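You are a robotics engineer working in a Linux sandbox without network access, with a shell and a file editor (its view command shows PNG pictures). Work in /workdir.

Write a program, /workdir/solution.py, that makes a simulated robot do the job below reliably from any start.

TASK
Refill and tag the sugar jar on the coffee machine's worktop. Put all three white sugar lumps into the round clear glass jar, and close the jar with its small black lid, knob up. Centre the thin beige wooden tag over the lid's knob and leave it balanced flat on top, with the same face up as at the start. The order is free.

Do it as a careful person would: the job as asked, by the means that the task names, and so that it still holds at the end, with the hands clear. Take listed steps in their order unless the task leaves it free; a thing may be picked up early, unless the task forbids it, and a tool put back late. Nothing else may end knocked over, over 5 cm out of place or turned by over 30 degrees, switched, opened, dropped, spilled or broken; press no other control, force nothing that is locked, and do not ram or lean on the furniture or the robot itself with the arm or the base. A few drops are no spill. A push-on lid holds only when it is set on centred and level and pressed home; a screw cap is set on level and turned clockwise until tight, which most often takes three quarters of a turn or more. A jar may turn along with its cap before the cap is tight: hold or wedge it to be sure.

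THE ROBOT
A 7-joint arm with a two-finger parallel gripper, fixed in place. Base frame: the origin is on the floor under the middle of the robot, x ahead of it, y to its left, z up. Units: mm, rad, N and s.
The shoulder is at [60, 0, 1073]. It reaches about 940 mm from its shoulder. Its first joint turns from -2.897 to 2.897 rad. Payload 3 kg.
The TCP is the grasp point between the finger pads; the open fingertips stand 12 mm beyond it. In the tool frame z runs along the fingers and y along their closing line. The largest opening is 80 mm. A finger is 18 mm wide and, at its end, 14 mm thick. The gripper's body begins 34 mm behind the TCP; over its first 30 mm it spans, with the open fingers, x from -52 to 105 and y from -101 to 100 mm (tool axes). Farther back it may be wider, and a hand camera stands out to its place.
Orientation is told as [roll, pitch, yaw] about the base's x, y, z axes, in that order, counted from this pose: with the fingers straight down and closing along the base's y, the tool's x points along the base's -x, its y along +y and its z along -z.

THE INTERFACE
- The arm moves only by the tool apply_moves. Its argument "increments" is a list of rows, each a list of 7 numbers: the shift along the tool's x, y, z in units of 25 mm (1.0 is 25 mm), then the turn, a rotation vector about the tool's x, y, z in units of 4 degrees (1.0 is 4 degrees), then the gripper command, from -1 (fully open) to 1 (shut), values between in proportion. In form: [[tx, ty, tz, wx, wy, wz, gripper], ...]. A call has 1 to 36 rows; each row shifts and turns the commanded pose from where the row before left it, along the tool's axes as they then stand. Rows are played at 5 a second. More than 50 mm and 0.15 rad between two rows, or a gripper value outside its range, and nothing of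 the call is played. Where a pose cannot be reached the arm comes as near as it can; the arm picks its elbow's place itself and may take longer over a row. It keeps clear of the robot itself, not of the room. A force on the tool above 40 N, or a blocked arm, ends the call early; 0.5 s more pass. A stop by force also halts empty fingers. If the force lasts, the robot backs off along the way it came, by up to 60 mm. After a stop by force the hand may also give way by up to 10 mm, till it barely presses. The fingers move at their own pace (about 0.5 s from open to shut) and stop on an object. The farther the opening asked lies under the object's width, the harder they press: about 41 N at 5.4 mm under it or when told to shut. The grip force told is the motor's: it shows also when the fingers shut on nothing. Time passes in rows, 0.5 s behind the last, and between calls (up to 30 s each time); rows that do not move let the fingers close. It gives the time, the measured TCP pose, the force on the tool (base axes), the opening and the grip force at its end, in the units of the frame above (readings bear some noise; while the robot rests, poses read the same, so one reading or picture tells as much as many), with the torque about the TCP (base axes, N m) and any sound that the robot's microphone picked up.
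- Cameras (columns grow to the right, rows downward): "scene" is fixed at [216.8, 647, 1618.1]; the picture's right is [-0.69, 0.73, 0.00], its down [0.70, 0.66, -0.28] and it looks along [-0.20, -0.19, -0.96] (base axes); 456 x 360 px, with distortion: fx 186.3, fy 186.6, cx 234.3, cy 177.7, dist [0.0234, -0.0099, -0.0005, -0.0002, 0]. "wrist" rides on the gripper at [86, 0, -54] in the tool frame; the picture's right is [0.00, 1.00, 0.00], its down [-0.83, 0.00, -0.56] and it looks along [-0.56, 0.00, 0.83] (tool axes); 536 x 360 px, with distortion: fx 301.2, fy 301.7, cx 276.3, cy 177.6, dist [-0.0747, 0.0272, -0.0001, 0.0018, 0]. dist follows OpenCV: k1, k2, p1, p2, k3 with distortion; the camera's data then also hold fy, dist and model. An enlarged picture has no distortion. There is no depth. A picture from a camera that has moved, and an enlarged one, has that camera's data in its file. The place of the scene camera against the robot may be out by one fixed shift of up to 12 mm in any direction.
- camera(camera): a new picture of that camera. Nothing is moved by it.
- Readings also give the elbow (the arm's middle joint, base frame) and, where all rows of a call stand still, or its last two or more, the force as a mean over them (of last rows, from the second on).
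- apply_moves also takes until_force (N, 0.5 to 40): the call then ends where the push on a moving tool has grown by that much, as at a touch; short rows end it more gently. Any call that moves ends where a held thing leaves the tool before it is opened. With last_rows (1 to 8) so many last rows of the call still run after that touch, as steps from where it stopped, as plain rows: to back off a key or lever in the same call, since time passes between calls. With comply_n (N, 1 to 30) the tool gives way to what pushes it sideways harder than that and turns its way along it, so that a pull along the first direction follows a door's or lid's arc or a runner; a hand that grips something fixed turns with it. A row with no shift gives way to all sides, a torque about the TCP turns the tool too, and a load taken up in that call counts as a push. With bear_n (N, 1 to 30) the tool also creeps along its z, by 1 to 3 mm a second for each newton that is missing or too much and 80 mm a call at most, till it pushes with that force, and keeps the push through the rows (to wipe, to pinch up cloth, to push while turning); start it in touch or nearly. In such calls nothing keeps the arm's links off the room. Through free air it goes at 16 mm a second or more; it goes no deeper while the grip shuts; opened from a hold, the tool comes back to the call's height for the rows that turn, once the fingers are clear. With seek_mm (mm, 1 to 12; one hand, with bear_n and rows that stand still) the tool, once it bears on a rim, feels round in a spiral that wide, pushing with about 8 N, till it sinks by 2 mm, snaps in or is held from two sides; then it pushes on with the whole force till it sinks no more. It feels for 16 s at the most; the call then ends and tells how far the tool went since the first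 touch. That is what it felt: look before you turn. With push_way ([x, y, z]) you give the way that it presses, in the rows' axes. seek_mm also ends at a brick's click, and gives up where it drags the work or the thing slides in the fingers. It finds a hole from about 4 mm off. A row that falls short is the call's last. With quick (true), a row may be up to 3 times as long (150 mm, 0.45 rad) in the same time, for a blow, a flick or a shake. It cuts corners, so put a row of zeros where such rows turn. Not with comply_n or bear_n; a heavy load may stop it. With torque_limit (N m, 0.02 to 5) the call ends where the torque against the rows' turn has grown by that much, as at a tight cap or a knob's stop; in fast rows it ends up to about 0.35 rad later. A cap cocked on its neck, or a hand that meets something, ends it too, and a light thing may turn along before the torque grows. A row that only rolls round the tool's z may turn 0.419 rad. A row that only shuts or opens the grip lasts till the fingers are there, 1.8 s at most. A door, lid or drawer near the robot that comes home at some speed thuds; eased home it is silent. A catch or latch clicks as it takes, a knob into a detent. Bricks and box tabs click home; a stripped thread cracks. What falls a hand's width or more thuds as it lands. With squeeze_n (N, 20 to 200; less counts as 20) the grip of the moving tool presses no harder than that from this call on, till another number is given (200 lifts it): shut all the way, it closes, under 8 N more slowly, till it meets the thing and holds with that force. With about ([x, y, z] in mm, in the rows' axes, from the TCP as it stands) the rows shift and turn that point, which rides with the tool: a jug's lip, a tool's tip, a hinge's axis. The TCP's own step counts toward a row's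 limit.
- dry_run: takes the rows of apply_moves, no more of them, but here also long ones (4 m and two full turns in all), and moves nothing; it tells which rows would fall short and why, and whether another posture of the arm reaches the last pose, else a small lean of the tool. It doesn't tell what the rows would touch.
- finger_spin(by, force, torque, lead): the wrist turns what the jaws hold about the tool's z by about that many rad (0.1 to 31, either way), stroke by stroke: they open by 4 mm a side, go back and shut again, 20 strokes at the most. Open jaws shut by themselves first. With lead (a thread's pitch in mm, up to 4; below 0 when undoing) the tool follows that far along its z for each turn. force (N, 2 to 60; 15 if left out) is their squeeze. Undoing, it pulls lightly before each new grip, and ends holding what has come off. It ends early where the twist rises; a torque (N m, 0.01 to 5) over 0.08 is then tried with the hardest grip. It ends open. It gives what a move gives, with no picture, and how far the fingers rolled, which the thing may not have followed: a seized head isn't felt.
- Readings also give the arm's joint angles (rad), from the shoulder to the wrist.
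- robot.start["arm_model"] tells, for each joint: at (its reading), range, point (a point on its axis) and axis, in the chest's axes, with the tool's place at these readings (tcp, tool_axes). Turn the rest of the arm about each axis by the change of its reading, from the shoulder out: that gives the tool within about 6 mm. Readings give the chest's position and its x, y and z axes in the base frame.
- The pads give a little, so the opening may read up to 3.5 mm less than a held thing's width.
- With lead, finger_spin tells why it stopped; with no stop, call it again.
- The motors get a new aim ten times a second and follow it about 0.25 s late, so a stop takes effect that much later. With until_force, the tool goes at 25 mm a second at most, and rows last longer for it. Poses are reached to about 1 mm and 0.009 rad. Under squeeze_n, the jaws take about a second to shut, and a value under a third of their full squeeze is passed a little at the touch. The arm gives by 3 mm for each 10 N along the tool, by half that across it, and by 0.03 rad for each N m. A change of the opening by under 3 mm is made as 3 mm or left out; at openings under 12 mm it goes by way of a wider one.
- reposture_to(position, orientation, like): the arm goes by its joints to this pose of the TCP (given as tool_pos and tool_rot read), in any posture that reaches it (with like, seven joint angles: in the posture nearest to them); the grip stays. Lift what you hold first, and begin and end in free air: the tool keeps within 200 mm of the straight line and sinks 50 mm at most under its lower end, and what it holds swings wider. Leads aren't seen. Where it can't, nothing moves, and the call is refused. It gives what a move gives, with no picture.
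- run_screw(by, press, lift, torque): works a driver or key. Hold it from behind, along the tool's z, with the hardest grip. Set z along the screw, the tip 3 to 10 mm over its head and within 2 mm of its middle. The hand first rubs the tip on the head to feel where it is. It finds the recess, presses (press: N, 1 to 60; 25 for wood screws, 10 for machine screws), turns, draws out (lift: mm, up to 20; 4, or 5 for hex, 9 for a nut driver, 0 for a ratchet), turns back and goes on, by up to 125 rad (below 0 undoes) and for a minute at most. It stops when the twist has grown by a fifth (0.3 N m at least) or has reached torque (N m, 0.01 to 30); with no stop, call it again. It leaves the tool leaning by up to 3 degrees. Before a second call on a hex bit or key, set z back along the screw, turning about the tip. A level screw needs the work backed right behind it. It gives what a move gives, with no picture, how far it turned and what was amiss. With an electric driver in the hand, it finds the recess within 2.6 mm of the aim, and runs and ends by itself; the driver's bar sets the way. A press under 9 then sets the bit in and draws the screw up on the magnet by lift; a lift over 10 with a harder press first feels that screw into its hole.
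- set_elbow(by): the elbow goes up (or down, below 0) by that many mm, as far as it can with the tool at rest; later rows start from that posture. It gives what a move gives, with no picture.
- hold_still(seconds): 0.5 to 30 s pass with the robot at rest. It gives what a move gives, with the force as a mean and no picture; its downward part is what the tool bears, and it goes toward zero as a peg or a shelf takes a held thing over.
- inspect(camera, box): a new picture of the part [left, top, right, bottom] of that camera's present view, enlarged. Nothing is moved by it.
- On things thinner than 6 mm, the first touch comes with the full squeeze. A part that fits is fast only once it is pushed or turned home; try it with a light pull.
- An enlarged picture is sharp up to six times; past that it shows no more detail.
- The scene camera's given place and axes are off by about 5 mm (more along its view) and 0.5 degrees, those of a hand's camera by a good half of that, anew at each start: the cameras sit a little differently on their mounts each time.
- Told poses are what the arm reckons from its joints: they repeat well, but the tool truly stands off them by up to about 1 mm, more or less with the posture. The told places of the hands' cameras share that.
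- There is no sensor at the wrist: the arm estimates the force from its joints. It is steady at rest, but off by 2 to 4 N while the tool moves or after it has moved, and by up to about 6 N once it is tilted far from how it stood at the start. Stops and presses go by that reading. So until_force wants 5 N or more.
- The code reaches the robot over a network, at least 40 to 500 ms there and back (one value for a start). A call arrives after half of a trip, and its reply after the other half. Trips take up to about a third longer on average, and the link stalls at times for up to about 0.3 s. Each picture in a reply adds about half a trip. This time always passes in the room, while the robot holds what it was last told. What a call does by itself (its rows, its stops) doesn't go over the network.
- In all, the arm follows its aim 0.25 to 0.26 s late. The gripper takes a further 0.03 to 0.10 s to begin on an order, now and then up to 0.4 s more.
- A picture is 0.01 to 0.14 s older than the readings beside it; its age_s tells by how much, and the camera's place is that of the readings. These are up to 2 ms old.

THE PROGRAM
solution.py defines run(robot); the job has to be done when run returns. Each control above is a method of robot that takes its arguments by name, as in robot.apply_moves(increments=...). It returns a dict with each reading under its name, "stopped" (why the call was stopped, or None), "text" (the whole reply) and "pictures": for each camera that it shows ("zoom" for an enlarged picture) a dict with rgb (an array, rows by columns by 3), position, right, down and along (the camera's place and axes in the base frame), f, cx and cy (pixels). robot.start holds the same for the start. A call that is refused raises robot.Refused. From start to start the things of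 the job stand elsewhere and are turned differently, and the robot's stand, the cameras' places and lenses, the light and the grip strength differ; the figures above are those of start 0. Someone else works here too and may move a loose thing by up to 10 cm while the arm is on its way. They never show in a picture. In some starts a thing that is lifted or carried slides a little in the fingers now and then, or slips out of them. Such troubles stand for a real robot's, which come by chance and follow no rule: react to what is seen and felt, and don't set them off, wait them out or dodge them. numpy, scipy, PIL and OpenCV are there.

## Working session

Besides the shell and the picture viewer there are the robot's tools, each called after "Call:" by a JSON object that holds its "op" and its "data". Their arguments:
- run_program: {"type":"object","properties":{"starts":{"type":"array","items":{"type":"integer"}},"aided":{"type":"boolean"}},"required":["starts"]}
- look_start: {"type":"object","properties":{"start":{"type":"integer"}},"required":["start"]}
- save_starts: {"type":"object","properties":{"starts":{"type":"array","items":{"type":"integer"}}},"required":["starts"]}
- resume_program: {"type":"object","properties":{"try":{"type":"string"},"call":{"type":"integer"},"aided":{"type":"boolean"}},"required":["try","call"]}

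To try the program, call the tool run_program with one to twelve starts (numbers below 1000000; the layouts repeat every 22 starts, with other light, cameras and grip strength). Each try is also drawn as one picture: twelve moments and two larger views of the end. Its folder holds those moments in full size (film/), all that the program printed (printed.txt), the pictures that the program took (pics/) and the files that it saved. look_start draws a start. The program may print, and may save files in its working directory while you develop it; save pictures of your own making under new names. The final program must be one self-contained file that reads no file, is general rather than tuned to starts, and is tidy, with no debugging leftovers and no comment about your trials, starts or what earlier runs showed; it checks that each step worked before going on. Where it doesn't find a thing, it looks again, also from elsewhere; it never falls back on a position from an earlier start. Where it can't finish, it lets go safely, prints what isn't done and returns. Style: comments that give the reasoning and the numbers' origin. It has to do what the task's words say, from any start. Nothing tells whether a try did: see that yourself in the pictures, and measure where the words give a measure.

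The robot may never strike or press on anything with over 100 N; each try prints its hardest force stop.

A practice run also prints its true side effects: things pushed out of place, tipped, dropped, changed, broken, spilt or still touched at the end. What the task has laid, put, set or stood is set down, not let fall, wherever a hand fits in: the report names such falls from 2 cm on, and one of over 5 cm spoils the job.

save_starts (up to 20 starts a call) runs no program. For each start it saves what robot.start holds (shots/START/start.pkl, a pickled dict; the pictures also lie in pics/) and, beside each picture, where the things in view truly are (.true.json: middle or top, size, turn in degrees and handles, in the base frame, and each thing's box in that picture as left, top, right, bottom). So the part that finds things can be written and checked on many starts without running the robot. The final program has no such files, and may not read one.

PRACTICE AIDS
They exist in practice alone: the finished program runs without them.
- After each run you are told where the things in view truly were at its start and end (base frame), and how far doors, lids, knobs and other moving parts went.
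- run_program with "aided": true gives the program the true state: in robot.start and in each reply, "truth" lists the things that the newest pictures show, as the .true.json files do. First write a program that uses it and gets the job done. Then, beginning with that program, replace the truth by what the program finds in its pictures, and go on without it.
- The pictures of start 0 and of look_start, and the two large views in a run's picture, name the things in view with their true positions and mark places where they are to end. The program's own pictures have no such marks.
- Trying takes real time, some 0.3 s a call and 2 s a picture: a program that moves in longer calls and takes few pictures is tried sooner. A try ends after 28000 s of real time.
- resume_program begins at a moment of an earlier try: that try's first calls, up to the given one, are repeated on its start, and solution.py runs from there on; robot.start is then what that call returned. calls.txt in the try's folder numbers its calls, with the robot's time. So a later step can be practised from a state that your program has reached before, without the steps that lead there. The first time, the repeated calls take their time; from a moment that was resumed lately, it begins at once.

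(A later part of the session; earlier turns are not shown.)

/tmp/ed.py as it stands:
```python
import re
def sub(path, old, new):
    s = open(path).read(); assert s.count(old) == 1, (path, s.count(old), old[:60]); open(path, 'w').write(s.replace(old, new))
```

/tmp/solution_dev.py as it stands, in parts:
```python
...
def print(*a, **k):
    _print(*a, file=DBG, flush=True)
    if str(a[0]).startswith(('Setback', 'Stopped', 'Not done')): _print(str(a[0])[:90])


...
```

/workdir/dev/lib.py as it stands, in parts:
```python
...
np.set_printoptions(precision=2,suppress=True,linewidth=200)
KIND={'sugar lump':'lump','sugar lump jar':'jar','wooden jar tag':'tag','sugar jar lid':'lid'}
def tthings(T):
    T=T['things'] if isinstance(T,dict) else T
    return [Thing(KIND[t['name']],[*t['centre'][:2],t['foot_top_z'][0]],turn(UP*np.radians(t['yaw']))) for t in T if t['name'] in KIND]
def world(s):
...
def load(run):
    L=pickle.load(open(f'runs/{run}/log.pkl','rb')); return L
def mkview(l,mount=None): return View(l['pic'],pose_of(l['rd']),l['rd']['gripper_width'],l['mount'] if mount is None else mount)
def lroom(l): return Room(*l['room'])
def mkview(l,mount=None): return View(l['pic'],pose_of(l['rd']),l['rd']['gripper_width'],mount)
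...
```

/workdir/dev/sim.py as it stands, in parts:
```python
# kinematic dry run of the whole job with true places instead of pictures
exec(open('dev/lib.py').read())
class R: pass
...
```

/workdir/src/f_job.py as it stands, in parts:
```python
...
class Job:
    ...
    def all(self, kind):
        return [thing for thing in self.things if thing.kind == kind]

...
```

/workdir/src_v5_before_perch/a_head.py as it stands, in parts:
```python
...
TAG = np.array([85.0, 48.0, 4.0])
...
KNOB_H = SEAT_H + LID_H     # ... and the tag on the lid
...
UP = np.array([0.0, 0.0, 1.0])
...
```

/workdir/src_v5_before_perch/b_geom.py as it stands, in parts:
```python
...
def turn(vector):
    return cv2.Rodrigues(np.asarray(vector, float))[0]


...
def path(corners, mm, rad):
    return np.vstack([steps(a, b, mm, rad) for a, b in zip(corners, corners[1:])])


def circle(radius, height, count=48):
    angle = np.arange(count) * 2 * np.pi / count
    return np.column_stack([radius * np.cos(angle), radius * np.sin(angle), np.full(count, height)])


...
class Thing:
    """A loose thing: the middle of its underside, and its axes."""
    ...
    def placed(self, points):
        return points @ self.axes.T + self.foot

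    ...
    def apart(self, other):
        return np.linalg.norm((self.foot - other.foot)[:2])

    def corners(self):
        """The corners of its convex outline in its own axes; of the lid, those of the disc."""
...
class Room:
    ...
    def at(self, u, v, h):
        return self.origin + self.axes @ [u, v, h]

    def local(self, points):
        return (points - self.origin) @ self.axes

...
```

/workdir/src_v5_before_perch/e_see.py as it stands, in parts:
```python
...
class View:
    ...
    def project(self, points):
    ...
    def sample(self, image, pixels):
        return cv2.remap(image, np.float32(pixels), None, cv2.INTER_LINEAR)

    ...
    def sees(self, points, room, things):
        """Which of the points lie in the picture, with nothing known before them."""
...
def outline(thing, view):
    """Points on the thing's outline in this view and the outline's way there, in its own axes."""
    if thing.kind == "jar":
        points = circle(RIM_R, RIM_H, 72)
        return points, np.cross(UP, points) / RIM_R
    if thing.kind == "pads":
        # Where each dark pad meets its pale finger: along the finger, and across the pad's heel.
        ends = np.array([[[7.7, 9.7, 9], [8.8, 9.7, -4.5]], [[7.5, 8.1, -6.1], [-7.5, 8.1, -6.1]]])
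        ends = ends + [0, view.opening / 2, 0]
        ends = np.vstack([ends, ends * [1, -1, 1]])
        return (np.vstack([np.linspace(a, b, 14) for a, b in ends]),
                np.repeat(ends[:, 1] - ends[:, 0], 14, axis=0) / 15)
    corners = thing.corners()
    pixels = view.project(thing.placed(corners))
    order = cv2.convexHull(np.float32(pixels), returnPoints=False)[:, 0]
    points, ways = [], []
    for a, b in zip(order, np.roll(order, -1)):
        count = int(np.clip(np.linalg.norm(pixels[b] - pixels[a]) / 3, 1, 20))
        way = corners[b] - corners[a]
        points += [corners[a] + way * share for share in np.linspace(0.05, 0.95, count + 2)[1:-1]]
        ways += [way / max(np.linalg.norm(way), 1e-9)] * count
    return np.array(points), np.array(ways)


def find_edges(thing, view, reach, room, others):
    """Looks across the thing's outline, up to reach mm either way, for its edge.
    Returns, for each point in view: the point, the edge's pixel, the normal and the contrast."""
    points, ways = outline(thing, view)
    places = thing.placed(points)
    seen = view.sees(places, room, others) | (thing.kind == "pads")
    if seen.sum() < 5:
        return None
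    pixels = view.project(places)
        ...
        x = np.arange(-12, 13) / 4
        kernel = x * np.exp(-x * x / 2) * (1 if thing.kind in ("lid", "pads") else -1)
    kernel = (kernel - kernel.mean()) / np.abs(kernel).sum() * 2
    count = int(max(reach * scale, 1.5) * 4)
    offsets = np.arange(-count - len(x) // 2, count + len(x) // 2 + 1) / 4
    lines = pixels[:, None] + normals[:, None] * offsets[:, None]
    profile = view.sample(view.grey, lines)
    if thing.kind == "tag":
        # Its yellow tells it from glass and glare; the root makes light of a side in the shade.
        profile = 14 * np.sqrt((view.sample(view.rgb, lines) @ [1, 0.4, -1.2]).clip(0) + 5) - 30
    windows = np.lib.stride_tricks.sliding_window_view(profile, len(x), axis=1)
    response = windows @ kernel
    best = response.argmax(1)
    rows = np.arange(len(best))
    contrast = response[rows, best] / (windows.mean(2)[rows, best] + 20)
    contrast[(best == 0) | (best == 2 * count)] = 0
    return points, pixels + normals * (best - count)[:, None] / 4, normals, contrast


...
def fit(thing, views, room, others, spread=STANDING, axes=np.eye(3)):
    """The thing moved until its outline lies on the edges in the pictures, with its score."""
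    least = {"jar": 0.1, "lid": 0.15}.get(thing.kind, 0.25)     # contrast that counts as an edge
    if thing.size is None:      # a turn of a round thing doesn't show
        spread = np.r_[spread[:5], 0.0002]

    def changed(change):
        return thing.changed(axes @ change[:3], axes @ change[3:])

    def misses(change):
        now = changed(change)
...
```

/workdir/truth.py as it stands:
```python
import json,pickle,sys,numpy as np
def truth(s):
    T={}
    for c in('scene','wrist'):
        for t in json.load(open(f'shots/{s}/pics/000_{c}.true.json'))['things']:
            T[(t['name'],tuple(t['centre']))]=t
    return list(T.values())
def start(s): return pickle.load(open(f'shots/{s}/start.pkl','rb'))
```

```bash
cd /workdir && for s in 25 36 33 3; do echo == $s; sed -n '/set_on_jar/,$p' runs/017_start$s/dbg.txt | grep -v "TRUTH new\|match\|take_stock" | cut -c1-170 | tail -n +3 | head -32; done
```

```text
== 25
[60|13|118s] approach: [ 214.4 -140.6   15. ] [135.1   0.    0. ] open 62 q3 0.29
[62|14|120s] confirm: tag[ 214.1 -140.9    0. ] y45 t0.0 s1.00 err[0.4 0.4 0.4] truetilt 0
[68|15|130s] confirm: tag[ 214.2 -141.     0. ] y45 t0.0 s0.93 err[0.4 0.3 0.4] truetilt 0
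  [77] stop: stopped in row 5: the force on the tool changed by as much as was aske [546.8, 244.7, 927.6] w 62.0 []
[79|15|146s] take: tag w 47.2
[80|15|148s] approach: [246.1 -43.5  20.2] [161.9   0.2  -0. ] open 62 q3 0.33
  TRUTH in hand: tag [-0.1  0.6 13. ] tilt 0 w 47.2 (look 16)
[82|16|149s] measure_held: [-1.2 -0.  12.8] tilt 1.2 s0.00 err[-1.3  0.   0.2] truetilt 0
[82|16|149s] confirm: coaster[260.4   0.4  -0. ] y0 t0.0 s0.66
  [87] stop: stopped in row 6: the force on the tool changed by as much as was aske [637.7, 291.6, 935.6] w 47.2 []
PERCHED
reposture [0.89, -0.56, 0.0, 2.2, 0.0, 1.47, -0.11] [0.738, -0.506, 0.119, 2.201, 0.063, 1.445, 0.052] [ 0.  -0.1  0.1  0.   0.   0. ] None
[104|20|197s] approach: [241.  -57.4  15. ] [161.2   0.    0. ] open 56 q3 -0.28
confirm failed the tag is no longer where it was
confirm failed the tag is no longer where it was
[119|22|222s] take: tag w 47.6
[121|22|233s] approach: [-112.7  -81.8  132.4] [ 0.   0.1 -0.1] open 62 q3 0.18
  TRUTH in hand: tag [14.9 -0.1  7.9] tilt 1 w 47.6 (look 23)
[123|23|234s] measure_jar: True lid[-112.8  -95.7   89. ] y45 t0.0 s1.00 err[-0.1 -0.7  0.4] truetilt 0
[123|23|234s] measure_held: [15.2 -0.   6.7] tilt 0.5 s0.00 err[-0.3 -0.1  1.1] truetilt 1
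  TRUTH in hand: tag [15.3 -0.2  7.1] tilt 0 w 47.6 (look 24)
[129|24|240s] measure_held: [15.2 -0.   6.7] tilt 0.5 s0.00 err[-0.   0.2  0.3] truetilt 0
[129|24|240s] measure_jar: True lid[-112.9  -95.6   89. ] y45 t0.0 s1.00 err[-0.1 -0.5  0.4] truetilt 0
  [130] stop: stopped in row 11: the force on the tool changed by as much as was ask [357.3, 518.1, 1047.5] w 47.6 []
[130|24|244s] set_on_jar: 0.2
  TRUTH in hand: tag [15.2 -0.5  7.3] tilt 0 w 47.6 (look 25)
[132|25|245s] measure_jar: True lid[-112.9  -95.5   89. ] y45 t0.0 s0.71 err[ 0.  -0.4  0.4] truetilt 0
[137|26|251s] confirm: tag[-112.7  -95.7  125. ] y-90 t0.0 s0.90 err[-0.   0.3  0.4] truetilt 0
[140|27|256s] confirm: tag[-113.   -96.1  125. ] y-90 t0.0 s0.97 err[-0.5  0.2  0.4] truetilt 0
AGAIN
[142|27|261s] approach: [-113.   -96.1  132. ] [0.2 0.  0. ] open 56 q3 0.23
[144|28|262s] confirm: tag[-113.   -95.8  125. ] y-90 t0.0 s0.95 err[-0.2  0.5  0.4] truetilt 0
== 36
[51|10|104s] approach: [133.3 -87.5  15. ] [118.8   0.    0. ] open 62 q3 -0.41
[53|11|105s] confirm: tag[133.  -88.3   0. ] y29 t0.0 s1.00 err[-0.5 -0.2 -0.1] truetilt 0
[59|12|115s] confirm: tag[132.8 -88.6   0. ] y29 t0.0 s1.00 err[-0.8 -0.3 -0.1] truetilt 0
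  [66] stop: stopped in row 5: the force on the tool changed by as much as was aske [420.3, 374.2, 927.3] w 62.2 []
[68|12|129s] take: tag w 47.2
[69|12|131s] approach: [221.7 -26.2  20.4] [124.7  -0.1  -0. ] open 62 q3 -0.37
  TRUTH in hand: tag [ 0.7 -0.6 12.7] tilt 0 w 47.2 (look 13)
[71|13|132s] measure_held: [ 0.3 -0.  11.9] tilt 0.1 s0.00 err[-0.5 -0.5  0.8] truetilt 0
[71|13|132s] confirm: coaster[260.7  -0.2  -0. ] y-0 t0.0 s0.81
  [76] stop: stopped in row 7: the force on the tool changed by as much as was aske [527.1, 354.4, 935.1] w 47.2 []
PERCHED
[89|16|172s] approach: [210.6 -35.   15. ] [124.9   0.    0. ] open 56 q3 -0.13
[91|17|174s] confirm: tag[222.8 -26.2   8. ] y35 t0.0 s0.49 err[-0.   0.3 -0.1] truetilt 0
[97|18|184s] confirm: tag[223.2 -26.3   8. ] y35 t0.0 s0.49 err[ 0.2 -0.1 -0.1] truetilt 0
[104|18|197s] take: tag w 47.4
[106|18|208s] approach: [-243.1 -109.2  132. ] [ 0.   0.2 -0.1] open 62 q3 0.39
  TRUTH in hand: tag [12.7 -0.1  6.8] tilt 0 w 47.4 (look 19)
[108|19|209s] measure_jar: True lid[-243.2 -122.8   89. ] y45 t0.0 s1.00 err[-0.9 -0.5 -0.1] truetilt 0
[108|19|209s] measure_held: [13.2  0.   6.8] tilt 0.2 s0.00 err[-0.4 -0.3  0. ] truetilt 0
  TRUTH in hand: tag [13.6 -0.3  6.8] tilt 0 w 47.4 (look 20)
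[114|20|215s] measure_held: [13.2  0.   6.8] tilt 0.2 s0.00 err[ 0.1  0.5 -0. ] truetilt 0
[114|20|215s] measure_jar: True lid[-243.2 -122.8   89. ] y45 t0.0 s1.00 err[-0.8 -0.5 -0.1] truetilt 0
  [115] stop: stopped in row 11: the force on the tool changed by as much as was ask [139.2, 624.2, 1046.6] w 47.4 []
[115|20|218s] set_on_jar: -0.1
  TRUTH in hand: tag [13.1 -0.   6.7] tilt 0 w 47.4 (look 21)
[117|21|220s] measure_jar: True lid[-243.3 -122.6   89. ] y45 t0.0 s0.76 err[-0.8 -0.2 -0.1] truetilt 0
[122|22|226s] confirm: tag[-243.1 -123.4  125. ] y-90 t0.0 s0.84 err[-0.2  0.1 -0.1] truetilt 0
[125|23|231s] confirm: tag[-242.9 -123.5  125. ] y-89 t0.0 s0.79 err[-0.1 -0.2 -0.1] truetilt 0
AGAIN
[127|23|237s] approach: [-242.9 -123.5  132. ] [0.7 0.  0. ] open 56 q3 0.47
[129|24|238s] confirm: tag[-243.2 -123.3  125. ] y-90 t0.0 s0.90 err[-0.2  0.2 -0.1] truetilt 0
[135|25|243s] confirm: tag[-243.1 -123.1  125. ] y-90 t0.0 s0.94 err[-0.   0.3 -0.1] truetilt 0
== 33
[55|11|112s] approach: [ 204.2 -128.8   15. ] [43.4  0.   0. ] open 62 q3 0.30
[57|12|113s] confirm: tag[ 203.8 -128.8    0. ] y133 t0.0 s0.98 err[-0.1  0.1 -0.1] truetilt 0
[63|13|124s] confirm: tag[ 203.5 -128.9    0. ] y133 t0.0 s0.99 err[-0.4  0.3 -0.1] truetilt 0
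  [72] stop: stopped in row 5: the force on the tool changed by as much as was aske [512.9, 295.0, 927.2] w 62.5 []
[74|13|140s] take: tag w 47.0
[75|13|145s] approach: [242.  -42.4  20.3] [156.4  -0.    0.1] open 62 q3 0.48
  TRUTH in hand: tag [-0.2  0.1 12.1] tilt 0 w 47.0 (look 14)
[77|14|146s] measure_held: [-0.6 -0.  12.3] tilt 0.4 s0.00 err[-0.4 -0.  -0.2] truetilt 0
[77|14|146s] confirm: coaster[260.    0.2  -0. ] y0 t0.0 s0.68
  [82] stop: stopped in row 7: the force on the tool changed by as much as was aske [600.8, 329.8, 935.3] w 47.0 []
PERCHED
reposture [1.01, -0.59, 0.0, 2.17, 0.0, 1.48, -0.06] [0.782, -0.489, 0.183, 2.185, 0.086, 1.435, 0.15] [ 0.2  0.2  0.  -0.   0.   0. ] None
[99|18|196s] approach: [235.5 -55.6  15. ] [156.2   0.    0. ] open 56 q3 -0.18
[101|19|197s] confirm: tag[241.3 -42.4   8. ] y-114 t0.0 s0.49 err[-0.5 -0.2 -0.1] truetilt 0
confirm failed the tag is no longer where it was
[114|20|222s] take: tag w 47.2
[115|20|228s] approach: [ -12.3 -115.   131.6] [ 0.   0.  -0.1] open 62 q3 -0.02
  TRUTH in hand: tag [14.8 -0.  15.8] tilt 7 w 47.2 (look 21)
[117|21|229s] measure_jar: True lid[ -12.4 -129.1   89. ] y45 t0.0 s0.88 err[-0.3 -0.3 -0.1] truetilt 0
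[117|21|229s] measure_held: [14.3  0.   9.3] tilt 6.7 s0.00 err[0.3 0.3 6.4] truetilt 7
  TRUTH in hand: tag [13.9 -0.4 10. ] tilt 1 w 47.2 (look 22)
[123|22|237s] measure_held: [14.3 -0.   9.3] tilt 6.7 s0.00 err[-0.5  0.   0.7] truetilt 1
[123|22|237s] measure_jar: True lid[ -12.3 -129.3   89. ] y45 t0.0 s0.71 err[-0.4 -0.5 -0.1] truetilt 0
  [124] stop: stopped in row 10: the force on the tool changed by as much as was ask [370.7, 458.6, 1048.6] w 47.2 []
[124|22|240s] set_on_jar: 1.1
  TRUTH in hand: tag [14.   0.  10.4] tilt 0 w 47.2 (look 23)
[126|23|242s] measure_jar: False lid[ -12.3 -129.3   89. ] y45 t0.0 s0.71 err[-0.4 -0.5 -0.1] truetilt 0
Stopped: the jar is no longer where it was.
Not done: only 0 of the lumps are known to be in the jar.
Not done: the tag isn't on the knob.
cpu 23.786043486
END 
== 3
[52|10|102s] approach: [ 215.6 -139.2   15. ] [135.4   0.    0. ] open 62 q3 -0.13
[54|11|103s] confirm: tag[ 216.3 -140.3    0. ] y45 t0.0 s1.00 err[-1.1 -0.2 -0.3] truetilt 0
[60|12|112s] confirm: tag[ 216.6 -140.9    0. ] y45 t0.0 s0.91 err[-1.3 -0.8 -0.3] truetilt 0
  [69] stop: stopped in row 5: the force on the tool changed by as much as was aske [545.8, 243.8, 926.9] w 62.2 []
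[71|12|128s] take: tag w 47.0
  [72] stop: stopped in row 7: the held thing left the tool; the commanded pose is  [587.4, 266.1, 956.3] w 35.3 []
Setback: the arm stopped in row 7: the held thing left the tool; the commanded pose is now the measured one.
[86|15|168s] approach: [228.2 -94.   15. ] [162.1   0.    0. ] open 62 q3 -0.01
[88|16|169s] confirm: tag[229.2 -94.9  -0. ] y73 t0.0 s0.91 err[-0.8 -0.3 -0.3] truetilt 0
[94|17|178s] confirm: tag[228.9 -96.7  -0. ] y72 t0.0 s0.57 err[-2.3 -1.4 -0.3] truetilt 0
  [99] stop: stopped in row 5: the force on the tool changed by as much as was aske [586.0, 265.7, 927.0] w 62.4 []
[101|17|190s] take: tag w 47.0
[102|17|191s] approach: [245.5 -42.6  20.3] [161.4  -0.    0.1] open 62 q3 0.02
  TRUTH in hand: tag [ 2.1 -1.1 11.5] tilt 0 w 47.0 (look 18)
[104|18|192s] measure_held: [ 1.8 -0.  11.8] tilt 0.4 s0.00 err[ 0.2 -1.1 -0.3] truetilt 0
[104|18|192s] confirm: coaster[263.    1.2  -0. ] y0 t0.0 s0.66
  [109] stop: stopped in row 7: the force on the tool changed by as much as was aske [635.6, 288.2, 934.7] w 47.0 []
PERCHED
reposture [0.9, -0.52, 0.0, 2.21, 0.0, 1.45, 0.01] [0.85, -0.503, 0.038, 2.208, 0.023, 1.438, 0.101] [-0.3  0.2 -0.2  0.   0.   0. ] None
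[126|22|238s] approach: [243.9 -56.7  15. ] [161.8   0.    0. ] open 56 q3 -0.39
confirm failed the tag is no longer where it was
confirm failed the tag is no longer where it was
[141|24|262s] take: tag w 47.0
[143|24|272s] approach: [-112.8  -82.   130.9] [ 0.  -0.  -0.3] open 62 q3 0.14
  TRUTH in hand: tag [13.9  0.9  8.4] tilt 3 w 47.0 (look 25)
[145|25|273s] measure_jar: True lid[-111.1  -96.7   89. ] y45 t0.0 s1.00 err[ 0.1 -1.2 -0.3] truetilt 0
[145|25|273s] measure_held: [14.4 -0.   5.9] tilt 2.9 s0.00 err[ 0.3 -1.   2.5] truetilt 3
  TRUTH in hand: tag [13.6  0.4  6. ] tilt 0 w 47.0 (look 26)
[151|26|279s] measure_held: [14.4  0.   5.9] tilt 2.9 s0.00 err[-0.3 -0.9  0.1] truetilt 0
[151|26|279s] measure_jar: True lid[-111.1  -96.8   89. ] y45 t0.0 s0.97 err[ 0.  -1.3 -0.3] truetilt 0
  [152] stop: stopped in row 10: the force on the tool changed by as much as was ask [357.5, 516.8, 1045.2] w 47.0 []
[152|26|282s] set_on_jar: 0.3
```

```bash
cd /workdir && tail -8 runs/017_start36/dbg.txt | cut -c1-150; tail -7 runs/017_start3/dbg.txt | cut -c1-150; python3 - <<'E'
import pickle,cv2,numpy as np
ims=[]
for s,ks in ((25,(16,21,22,23,31,33)),(36,(14,17,18)),(3,(17,24,28))):
    L=pickle.load(open(f'/workdir/runs/017_start{s}/log.pkl','rb')); print(s,len(L))
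    for k in ks:
        im=L[min(k,len(L)-1)]['pic']['rgb'].copy(); cv2.putText(im,f'{s}:{k}',(5,20),0,.7,(255,255,0),2); ims.append(im)
cv2.imwrite('/tmp/o.png',np.vstack([np.hstack(ims[i:i+3]) for i in range(0,len(ims),3)])[...,::-1])
E
```

```text
[142|25|255s] take: tag w 47.2
[144|25|266s] approach: [200.3 -35.6  22.4] [154.7   0.1  -0.1] open 62 q3 -0.17
LEANING 70 0.6
  TRUTH new place: tag [199.  -34.8   0.1] tilt 8 (look 26)
Stopped: the arm fell short of its goal.
Not done: only 0 of the lumps are known to be in the jar.
cpu 22.547189511
END 
[181|31|326s] approach: [249.9  -6.5  22.9] [149.    0.2  -0.3] open 62 q3 -0.29
LEANING 15 0.5
  TRUTH new place: tag [249.1  -6.4   8.3] tilt 0 (look 32)
Stopped: the arm fell short of its goal.
Not done: only 0 of the lumps are known to be in the jar.
cpu 28.387098323
END 
25 38
36 27
3 33
```

View /tmp/o.png

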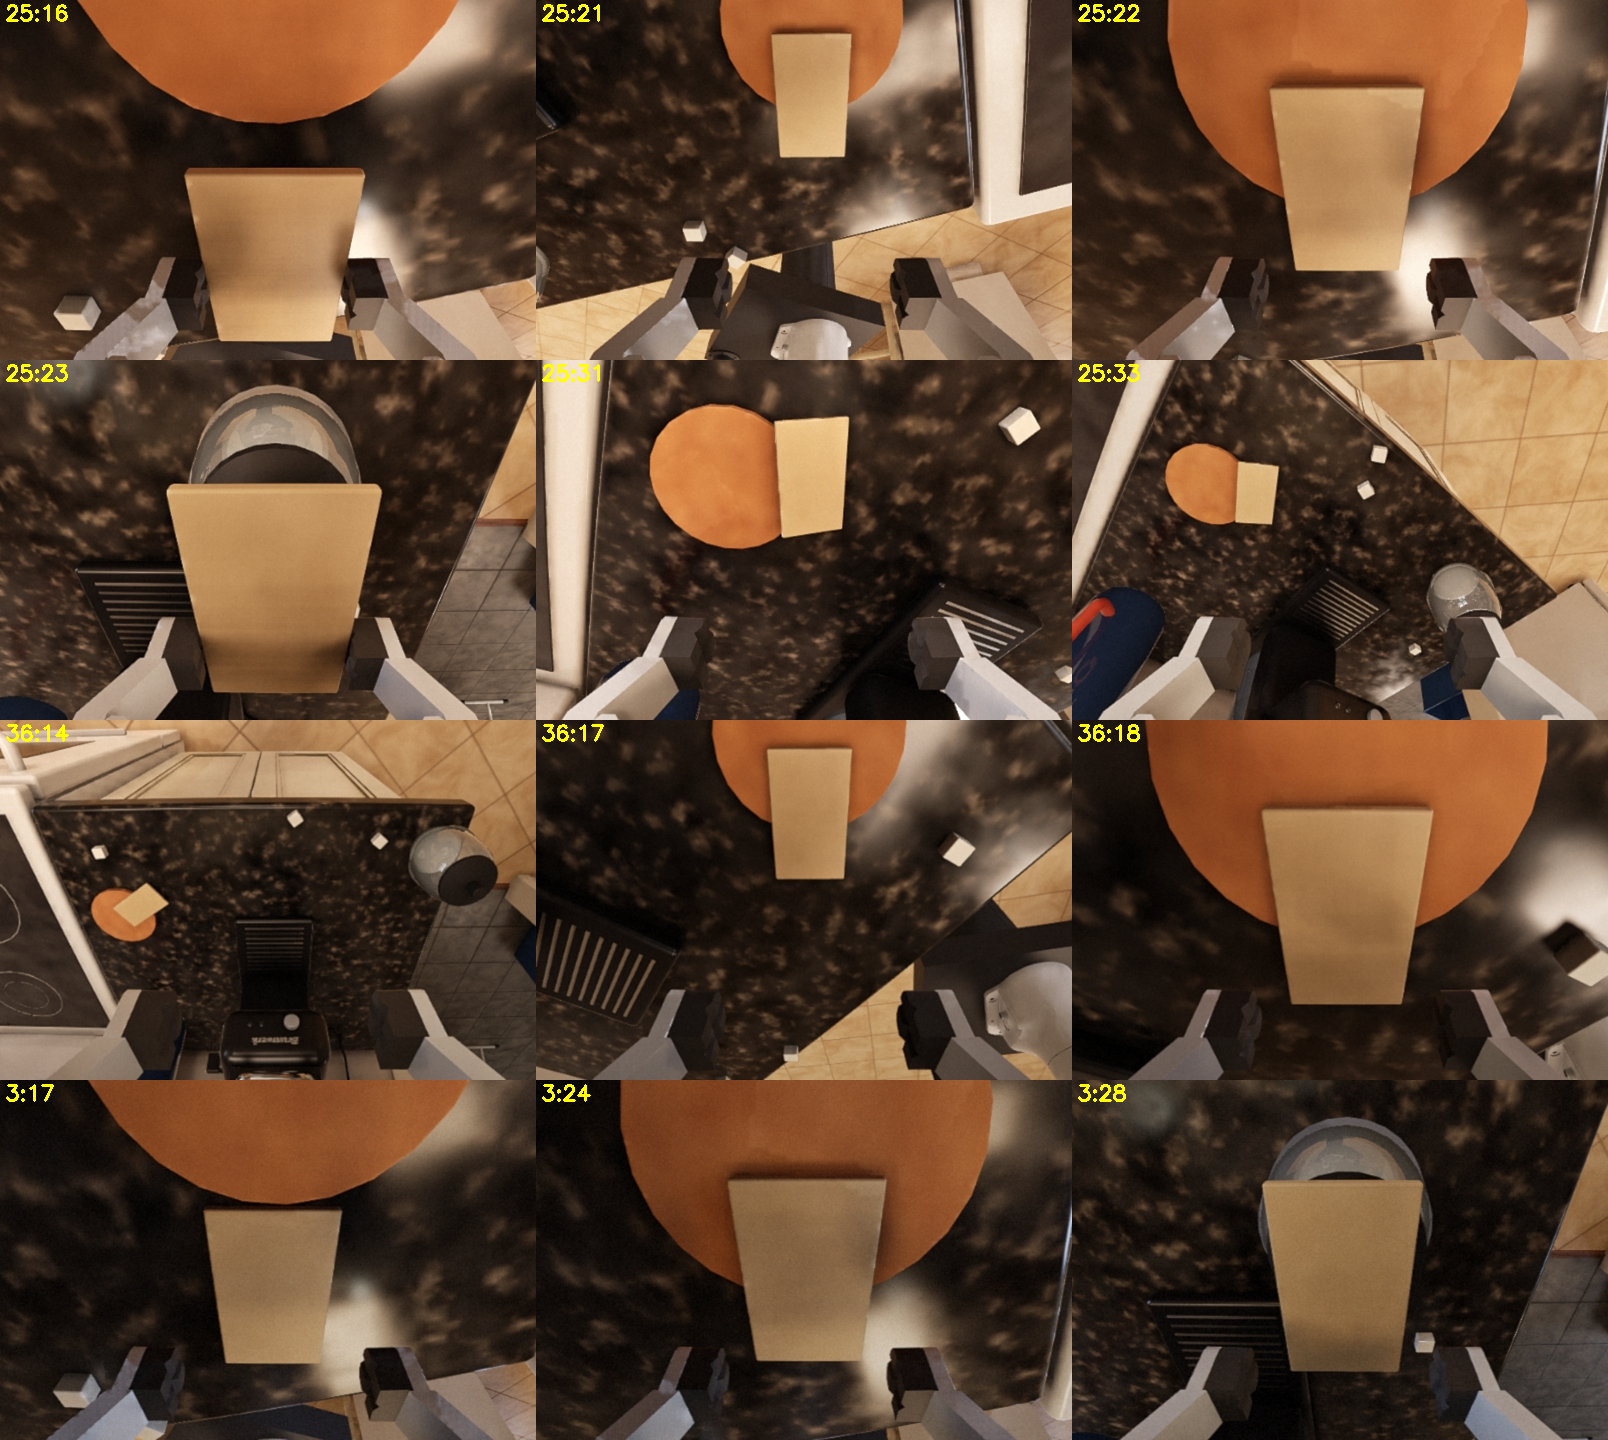

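```bash
cd /workdir && cat > dev/t39.py <<'E'
# tag fit: error and score over all logged looks where the tag lies still
import sys; A=sys.argv[1:]; sys.argv=sys.argv[:1]
exec(open('dev/lib.py').read())
import os,collections
rng=np.random.default_rng(0); res=collections.defaultdict(list)
for d in sorted(glob.glob('runs/01[4578]*')):
    if not os.path.exists(d+'/log.pkl'): continue
    L=pickle.load(open(d+'/log.pkl','rb')); mount=L[-1]['mount']; room=lroom(L[-1])
    for k,l in enumerate(L):
        if l['held'] or not l['truth'] or l['pic']['rgb'].shape[1]!=536: continue
        T=[t for t in l['truth'] if t['name']=='wooden jar tag' and t['tilt']==0]
        if not T: continue
        t=T[0]; h=t['foot_top_z'][0]-915
        if h<-2: continue
        tag=Thing('tag',[*t['centre'][:2],room.top+(0 if h<4 else 8 if h<20 else KNOB_H)],turn(UP*np.radians(t['yaw'])))
        v=mkview(l,mount); others=[Thing(*x) for x in l['things'] if x[0] not in('tag',) and Thing(*x).apart(tag)>20]
        if v.sees(tag.placed(outline(tag,v)[0]),room,others).mean()<.7: continue
        f=fit(tag.changed(np.r_[rng.normal(0,1.5,2),0],UP*rng.normal(0,.03)),[v],room,others)
        near=np.linalg.norm(v.place-tag.foot)<260
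        res[('top' if h<4 else 'coaster' if h<20 else 'knob','near' if near else 'far')].append((f.score,f.apart(tag),os.path.basename(d),k))
for key,r in sorted(res.items()):
    s=np.array([x[:2] for x in r]); print(key,len(r),'score pct',np.percentile(s[:,0],[0,5,25,50]),'err pct',np.percentile(s[:,1],[50,90,100]),[x[2:] for x in sorted(r)[:2]])
E
python3 dev/t39.py
cat > /tmp/e4.py <<'E'
exec(open('/tmp/ed.py').read())
F='src/e_see.py'
sub(F,'''def find_edges(thing''','''def beige(rgb):
    """High for the tag alone: yellower than glass and glare, and greener than the cork coaster."""
    return np.minimum(rgb @ np.float32([1, 0.4, -1.2]), rgb @ np.float32([-1.5, 3, 0])).clip(0)


def find_edges(thing''')
sub(F,'''        # Its yellow tells it from glass and glare; the root makes light of a side in the shade.
        profile = 14 * np.sqrt((view.sample(view.rgb, lines) @ [1, 0.4, -1.2]).clip(0) + 5) - 30
''','''        # The root makes light of a side in the shade.
        profile = 14 * np.sqrt(beige(view.sample(view.rgb, lines)) + 5) - 30
''')
E
python3 /tmp/e4.py; python3 dev/t39.py
```

```text
('coaster', 'far') 11 score pct [0.43 0.44 0.44 0.45] err pct [0.59 1.85 1.87] [('017_start36', 14), ('017_start25', 20)]
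('coaster', 'near') 9 score pct [0.29 0.32 0.37 0.46] err pct [0.55 0.74 0.9 ] [('017_start3', 32), ('017_start25', 22)]
('knob', 'far') 10 score pct [0.73 0.75 0.8  0.87] err pct [0.46 0.82 1.99] [('015_start56', 38), ('015_start51', 31)]
('knob', 'near') 22 score pct [0.84 0.9  0.94 0.96] err pct [0.44 0.8  1.47] [('017_start36', 22), ('017_start25', 26)]
('top', 'far') 212 score pct [0.55 0.77 0.97 1.  ] err pct [ 0.8   1.65 10.69] [('015_start51', 4), ('017_start33', 6)]
('top', 'near') 63 score pct [0.57 0.9  0.98 1.  ] err pct [0.53 1.21 2.65] [('017_start3', 17), ('015_start51', 26)]
('coaster', 'far') 11 score pct [0.62 0.62 0.79 1.  ] err pct [0.64 1.75 1.77] [('017_start33', 18), ('017_start33', 15)]
('coaster', 'near') 9 score pct [0.66 0.74 0.87 0.9 ] err pct [0.97 1.72 1.83] [('017_start25', 22), ('017_start3', 24)]
('knob', 'far') 10 score pct [0.75 0.78 0.83 0.96] err pct [0.46 0.84 1.91] [('015_start56', 38), ('015_start62', 32)]
('knob', 'near') 22 score pct [0.84 0.9  0.95 0.95] err pct [0.46 0.76 1.52] [('017_start36', 22), ('017_start25', 26)]
('top', 'far') 212 score pct [0.49 0.77 0.98 1.  ] err pct [0.82 1.75 9.34] [('015_start65', 0), ('015_start51', 4)]
('top', 'near') 63 score pct [0.57 0.9  0.99 1.  ] err pct [0.59 1.24 2.67] [('017_start3', 17), ('015_start51', 25)]
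```

```bash
cd /workdir && cat > dev/t40.py <<'E'
import sys; A=sys.argv[1:]; sys.argv=sys.argv[:1]
exec(open('dev/lib.py').read())
ims=[]
for a in A:
    d,k=a.split(':'); L=load(d); l=L[int(k)]; room=lroom(L[-1]); v=mkview(l,L[-1]['mount'])
    t=[t for t in l['truth'] if t['name']=='wooden jar tag'][0]; h=t['foot_top_z'][0]-915
    tag=Thing('tag',[*t['centre'][:2],room.top+(0 if h<4 else 8 if h<20 else KNOB_H)],turn(UP*np.radians(t['yaw'])))
    f=fit(tag,[v],room,[]); pts,px,n,c=find_edges(f,v,0.8,room,[])
    mid=v.project(f.foot[None])[0]; x0,y0=np.clip(mid-[110,130],0,[316,100]).astype(int); S=2.4
    im=cv2.resize(v.picture['rgb'][y0:y0+260,x0:x0+220],None,fx=S,fy=S); b=cv2.resize(np.uint8(np.clip(beige(v.rgb)*1.5,0,255))[y0:y0+260,x0:x0+220],None,fx=S,fy=S)
    for p,q,cc in zip(v.project(f.placed(pts)),px,c): cv2.circle(im,tuple(((p-[x0,y0]+.5)*S).astype(int)),2,(0,255,0) if cc>.25 else (255,0,0) if cc else (0,0,255),-1)
    cv2.putText(im,f'{a} {f.score:.2f} {f.apart(tag):.1f}',(5,20),0,.6,(255,255,0),2); ims.append(np.vstack([im,np.dstack([b]*3)]))
cv2.imwrite('/tmp/o.png',np.hstack(ims)[...,::-1])
E
python3 dev/t40.py 017_start25:22 017_start3:17 017_start33:18
```

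```text
(no output)
```

View /tmp/o.png

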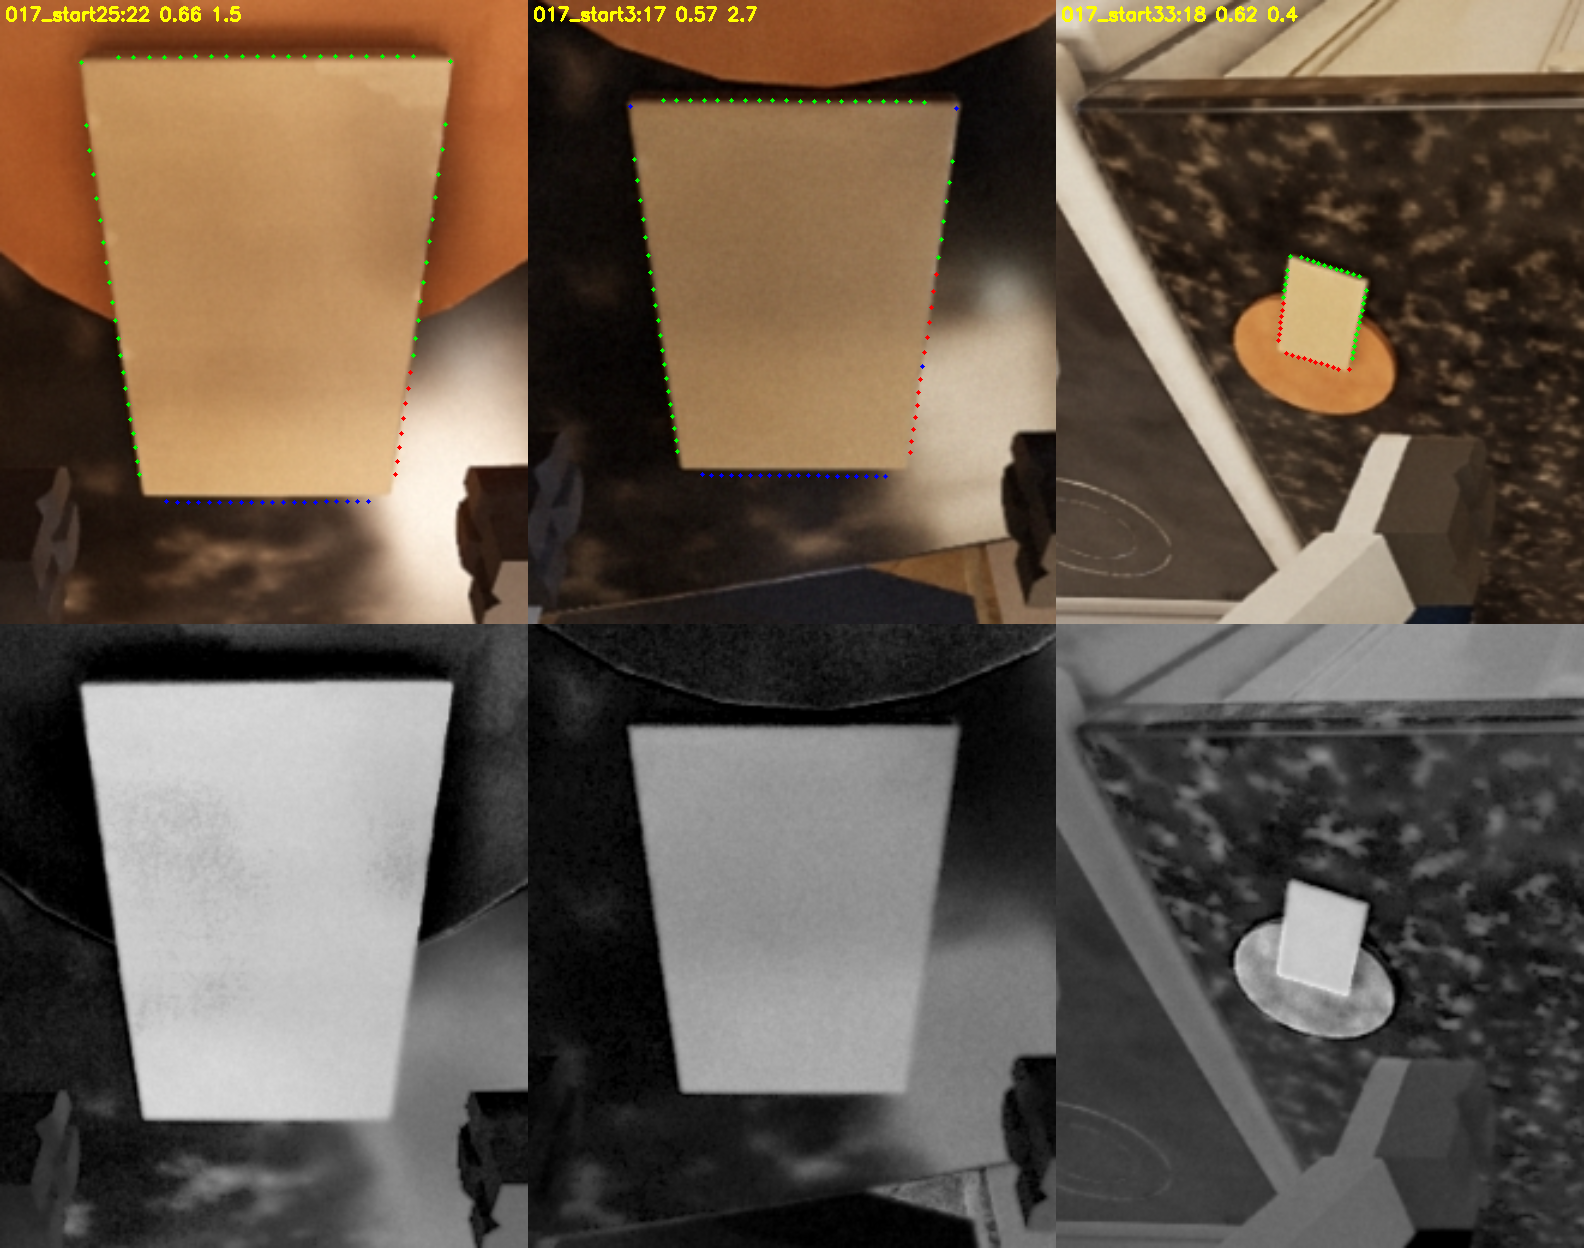

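```bash
cd /workdir && cat > dev/t41.py <<'E'
import sys; A=sys.argv[1:]; sys.argv=sys.argv[:1]
exec(open('dev/lib.py').read())
import os
TG=[];CO=[]
for d in sorted(glob.glob('runs/01[0-9]*')):
    if not os.path.exists(d+'/log.pkl'): continue
    L=pickle.load(open(d+'/log.pkl','rb'))
    if L[-1]['room'] is None: continue
    mount=L[-1]['mount']; room=lroom(L[-1])
    for k,l in enumerate(L):
        if l['held'] or not l['truth'] or l['pic']['rgb'].shape[1]!=536: continue
        T=[t for t in l['truth'] if t['name']=='wooden jar tag' and t['tilt']==0]; v=mkview(l,mount)
        if T:
            p=np.array([T[0]['centre']])+UP*2
            if v.sees(p,room,[]).all(): TG.append(v.sample(cv2.blur(v.rgb,(5,5)),v.project(p)[None])[0,0])
        p=room.at(300,25,8)[None]
        if v.sees(p,room,[]).all() and v.place[1]>0 and room.local(v.place)[0]>100: CO.append(v.sample(cv2.blur(v.rgb,(3,3)),v.project(p)[None])[0,0])
TG=np.array(TG);CO=np.array(CO);TG=TG[TG[:,0]>100];CO=CO[CO[:,0]>100]
for n,X in (('tag',TG),('coaster',CO)):
    print(n,len(X),'G/R',np.percentile(X[:,1]/X[:,0],[1,10,50,90,99]),'B/R',np.percentile(X[:,2]/X[:,0],[1,10,50,90,99]),'R',np.percentile(X[:,0],[1,50,99]))
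    for w in ([1,.4,-1.2],[-1.5,3,0],[-2.25,3.3,1.2],[-3,5,0],[-4,6.5,0]): print('   ',w,np.percentile(X@w,[1,10,50,90,99]))
E
python3 dev/t41.py
```

```text
tag 587 G/R [0.69 0.74 0.8  0.84 0.88] B/R [0.41 0.46 0.52 0.59 0.71] R [135.79 210.93 254.25]
    [1, 0.4, -1.2] [ 90.41 123.56 144.   160.18 171.27]
    [-1.5, 3, 0] [ 90.35 129.72 187.04 240.92 266.65]
    [-2.25, 3.3, 1.2] [ 84.06 133.97 210.   283.95 326.26]
    [-3, 5, 0] [ 78.86 127.16 205.9  283.36 324.39]
    [-4, 6.5, 0] [ 86.81 147.48 247.22 345.41 396.29]
coaster 202 G/R [0.5  0.54 0.59 0.61 0.65] B/R [0.24 0.27 0.31 0.33 0.35] R [122.88 193.11 229.28]
    [1, 0.4, -1.2] [107.6  132.51 167.31 185.74 196.03]
    [-1.5, 3, 0] [ 0.36 20.16 49.77 72.64 90.21]
    [-2.25, 3.3, 1.2] [-42.59 -21.33  12.01  35.26  63.51]
    [-3, 5, 0] [-70.01 -48.29 -10.66  14.78  50.22]
    [-4, 6.5, 0] [-105.33  -81.28  -32.19   -2.31   46.38]
```

```bash
cd /workdir && sed -i 's/rgb @ np.float32(\[-1.5, 3, 0\])/rgb @ np.float32([-2.2, 3.3, 1.2])/' src/e_see.py && python3 dev/t39.py && cat > /tmp/e5.py <<'E'
exec(open('/tmp/ed.py').read())
F='src/e_see.py'
sub(F,'''    corners = thing.corners()
    pixels = view.project(thing.placed(corners))
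''','''    corners = thing.corners()
    if thing.kind == "tag":     # a side shows if it is lit, and not in the shade: so, half of it
        corners[:, 2] = corners[:, 2].clip(min=TAG[2] / 2)
    pixels = view.project(thing.placed(corners))
''')
E
python3 /tmp/e5.py; echo; python3 dev/t39.py; sed -i 's/least = {"jar": 0.1, "lid": 0.15}/least = {"jar": 0.1, "lid": 0.15, "tag": 0.15}/' src/e_see.py; echo; python3 dev/t39.py; cat dev/t32.py
```

```text
('coaster', 'far') 11 score pct [0.7  0.71 0.98 1.  ] err pct [0.67 1.63 1.65] [('017_start33', 18), ('017_start33', 15)]
('coaster', 'near') 9 score pct [0.66 0.74 0.88 0.98] err pct [1.04 1.71 1.9 ] [('017_start25', 22), ('017_start3', 24)]
('knob', 'far') 10 score pct [0.75 0.78 0.84 0.95] err pct [0.46 0.85 1.9 ] [('015_start56', 38), ('015_start51', 31)]
('knob', 'near') 22 score pct [0.84 0.9  0.95 0.96] err pct [0.47 0.78 1.53] [('017_start36', 22), ('017_start25', 26)]
('top', 'far') 212 score pct [0.51 0.76 0.97 1.  ] err pct [0.79 1.72 9.28] [('015_start65', 0), ('015_start51', 4)]
('top', 'near') 63 score pct [0.56 0.9  0.99 1.  ] err pct [0.58 1.27 2.73] [('017_start3', 17), ('015_start51', 25)]

('coaster', 'far') 11 score pct [0.64 0.64 0.86 1.  ] err pct [1.06 2.21 2.68] [('017_start33', 15), ('017_start33', 18)]
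('coaster', 'near') 9 score pct [0.87 0.87 0.89 0.99] err pct [0.81 1.11 1.16] [('017_start25', 22), ('017_start3', 24)]
('knob', 'far') 10 score pct [0.74 0.78 0.84 0.93] err pct [1.05 2.03 2.26] [('015_start56', 38), ('015_start62', 32)]
('knob', 'near') 22 score pct [0.82 0.84 0.93 0.94] err pct [0.76 1.1  1.65] [('017_start36', 22), ('015_start65', 37)]
('top', 'far') 212 score pct [0.5  0.58 0.97 1.  ] err pct [0.95 2.09 4.36] [('015_start65', 21), ('015_start65', 29)]
('top', 'near') 63 score pct [0.82 0.84 0.98 0.99] err pct [0.6  1.69 2.51] [('017_start3', 17), ('015_start65', 27)]

('coaster', 'far') 11 score pct [0.78 0.78 0.88 1.  ] err pct [1.06 2.21 2.68] [('017_start33', 15), ('017_start33', 18)]
('coaster', 'near') 9 score pct [0.89 0.9  0.96 0.99] err pct [0.81 1.11 1.16] [('017_start3', 24), ('017_start25', 22)]
('knob', 'far') 10 score pct [0.74 0.79 0.96 0.98] err pct [1.03 2.   2.25] [('015_start56', 38), ('015_start49', 43)]
('knob', 'near') 22 score pct [0.84 0.93 0.97 0.98] err pct [0.76 1.11 1.65] [('015_start65', 37), ('017_start36', 22)]
('top', 'far') 212 score pct [0.5  0.63 1.   1.  ] err pct [0.95 2.09 4.26] [('015_start65', 21), ('015_start65', 29)]
('top', 'near') 63 score pct [0.84 0.87 0.98 1.  ] err pct [0.6  1.69 2.51] [('015_start65', 27), ('015_start46', 27)]
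import sys; A=sys.argv[1:]; sys.argv=sys.argv[:1]
import os
exec(open('dev/lib.py').read())
rng=np.random.default_rng(0)
for run in A or sorted(os.path.basename(os.path.dirname(p)) for p in glob.glob('runs/*/log.pkl')):
    try: L=load(run)
    except Exception as e: continue
    base=None
    for k,l in enumerate(L):
        if not isinstance(l,dict) or not l.get('held') or l['held'][0]!='tag' or l.get('mount') is None or len(l['mount'])!=6: base=None; continue
        v=mkview(l,l['mount'])
        if v.opening<40: continue
        base=base or Thing(*l['held']); g=base.carried(ZERO,v.pose); ax=axes_of(v.pose)
        T=l['truth']; T=T['things'] if isinstance(T,dict) else T
        t=[x for x in T if 'tag' in x['name']]
        if not t: continue
        t=t[0]; c=np.array(t['centre']); out=[]
        for d in range(3):
            gg=g if d==0 else g.changed(ax@[rng.uniform(-6,6),0,rng.uniform(-3,3)],ax[:,1]*rng.uniform(-.12,.12))
            f=match_held(gg,v); out.append(f"{((f.placed(np.array([0,0,2.]))-c)@ax).round(1)} t{np.degrees(f.tilt):.1f} s{f.score:.2f}")
        o=fit(g,[v],lroom(l),[],HELD,ax,8)
        print(run,k,'true tilt',t['tilt'],'guess',((g.placed(np.array([0,0,2.]))-c)@ax).round(1),'|',' | '.join(out),'| old',((o.placed(np.array([0,0,2.]))-c)@ax).round(1),f't{np.degrees(o.tilt):.1f}')
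```

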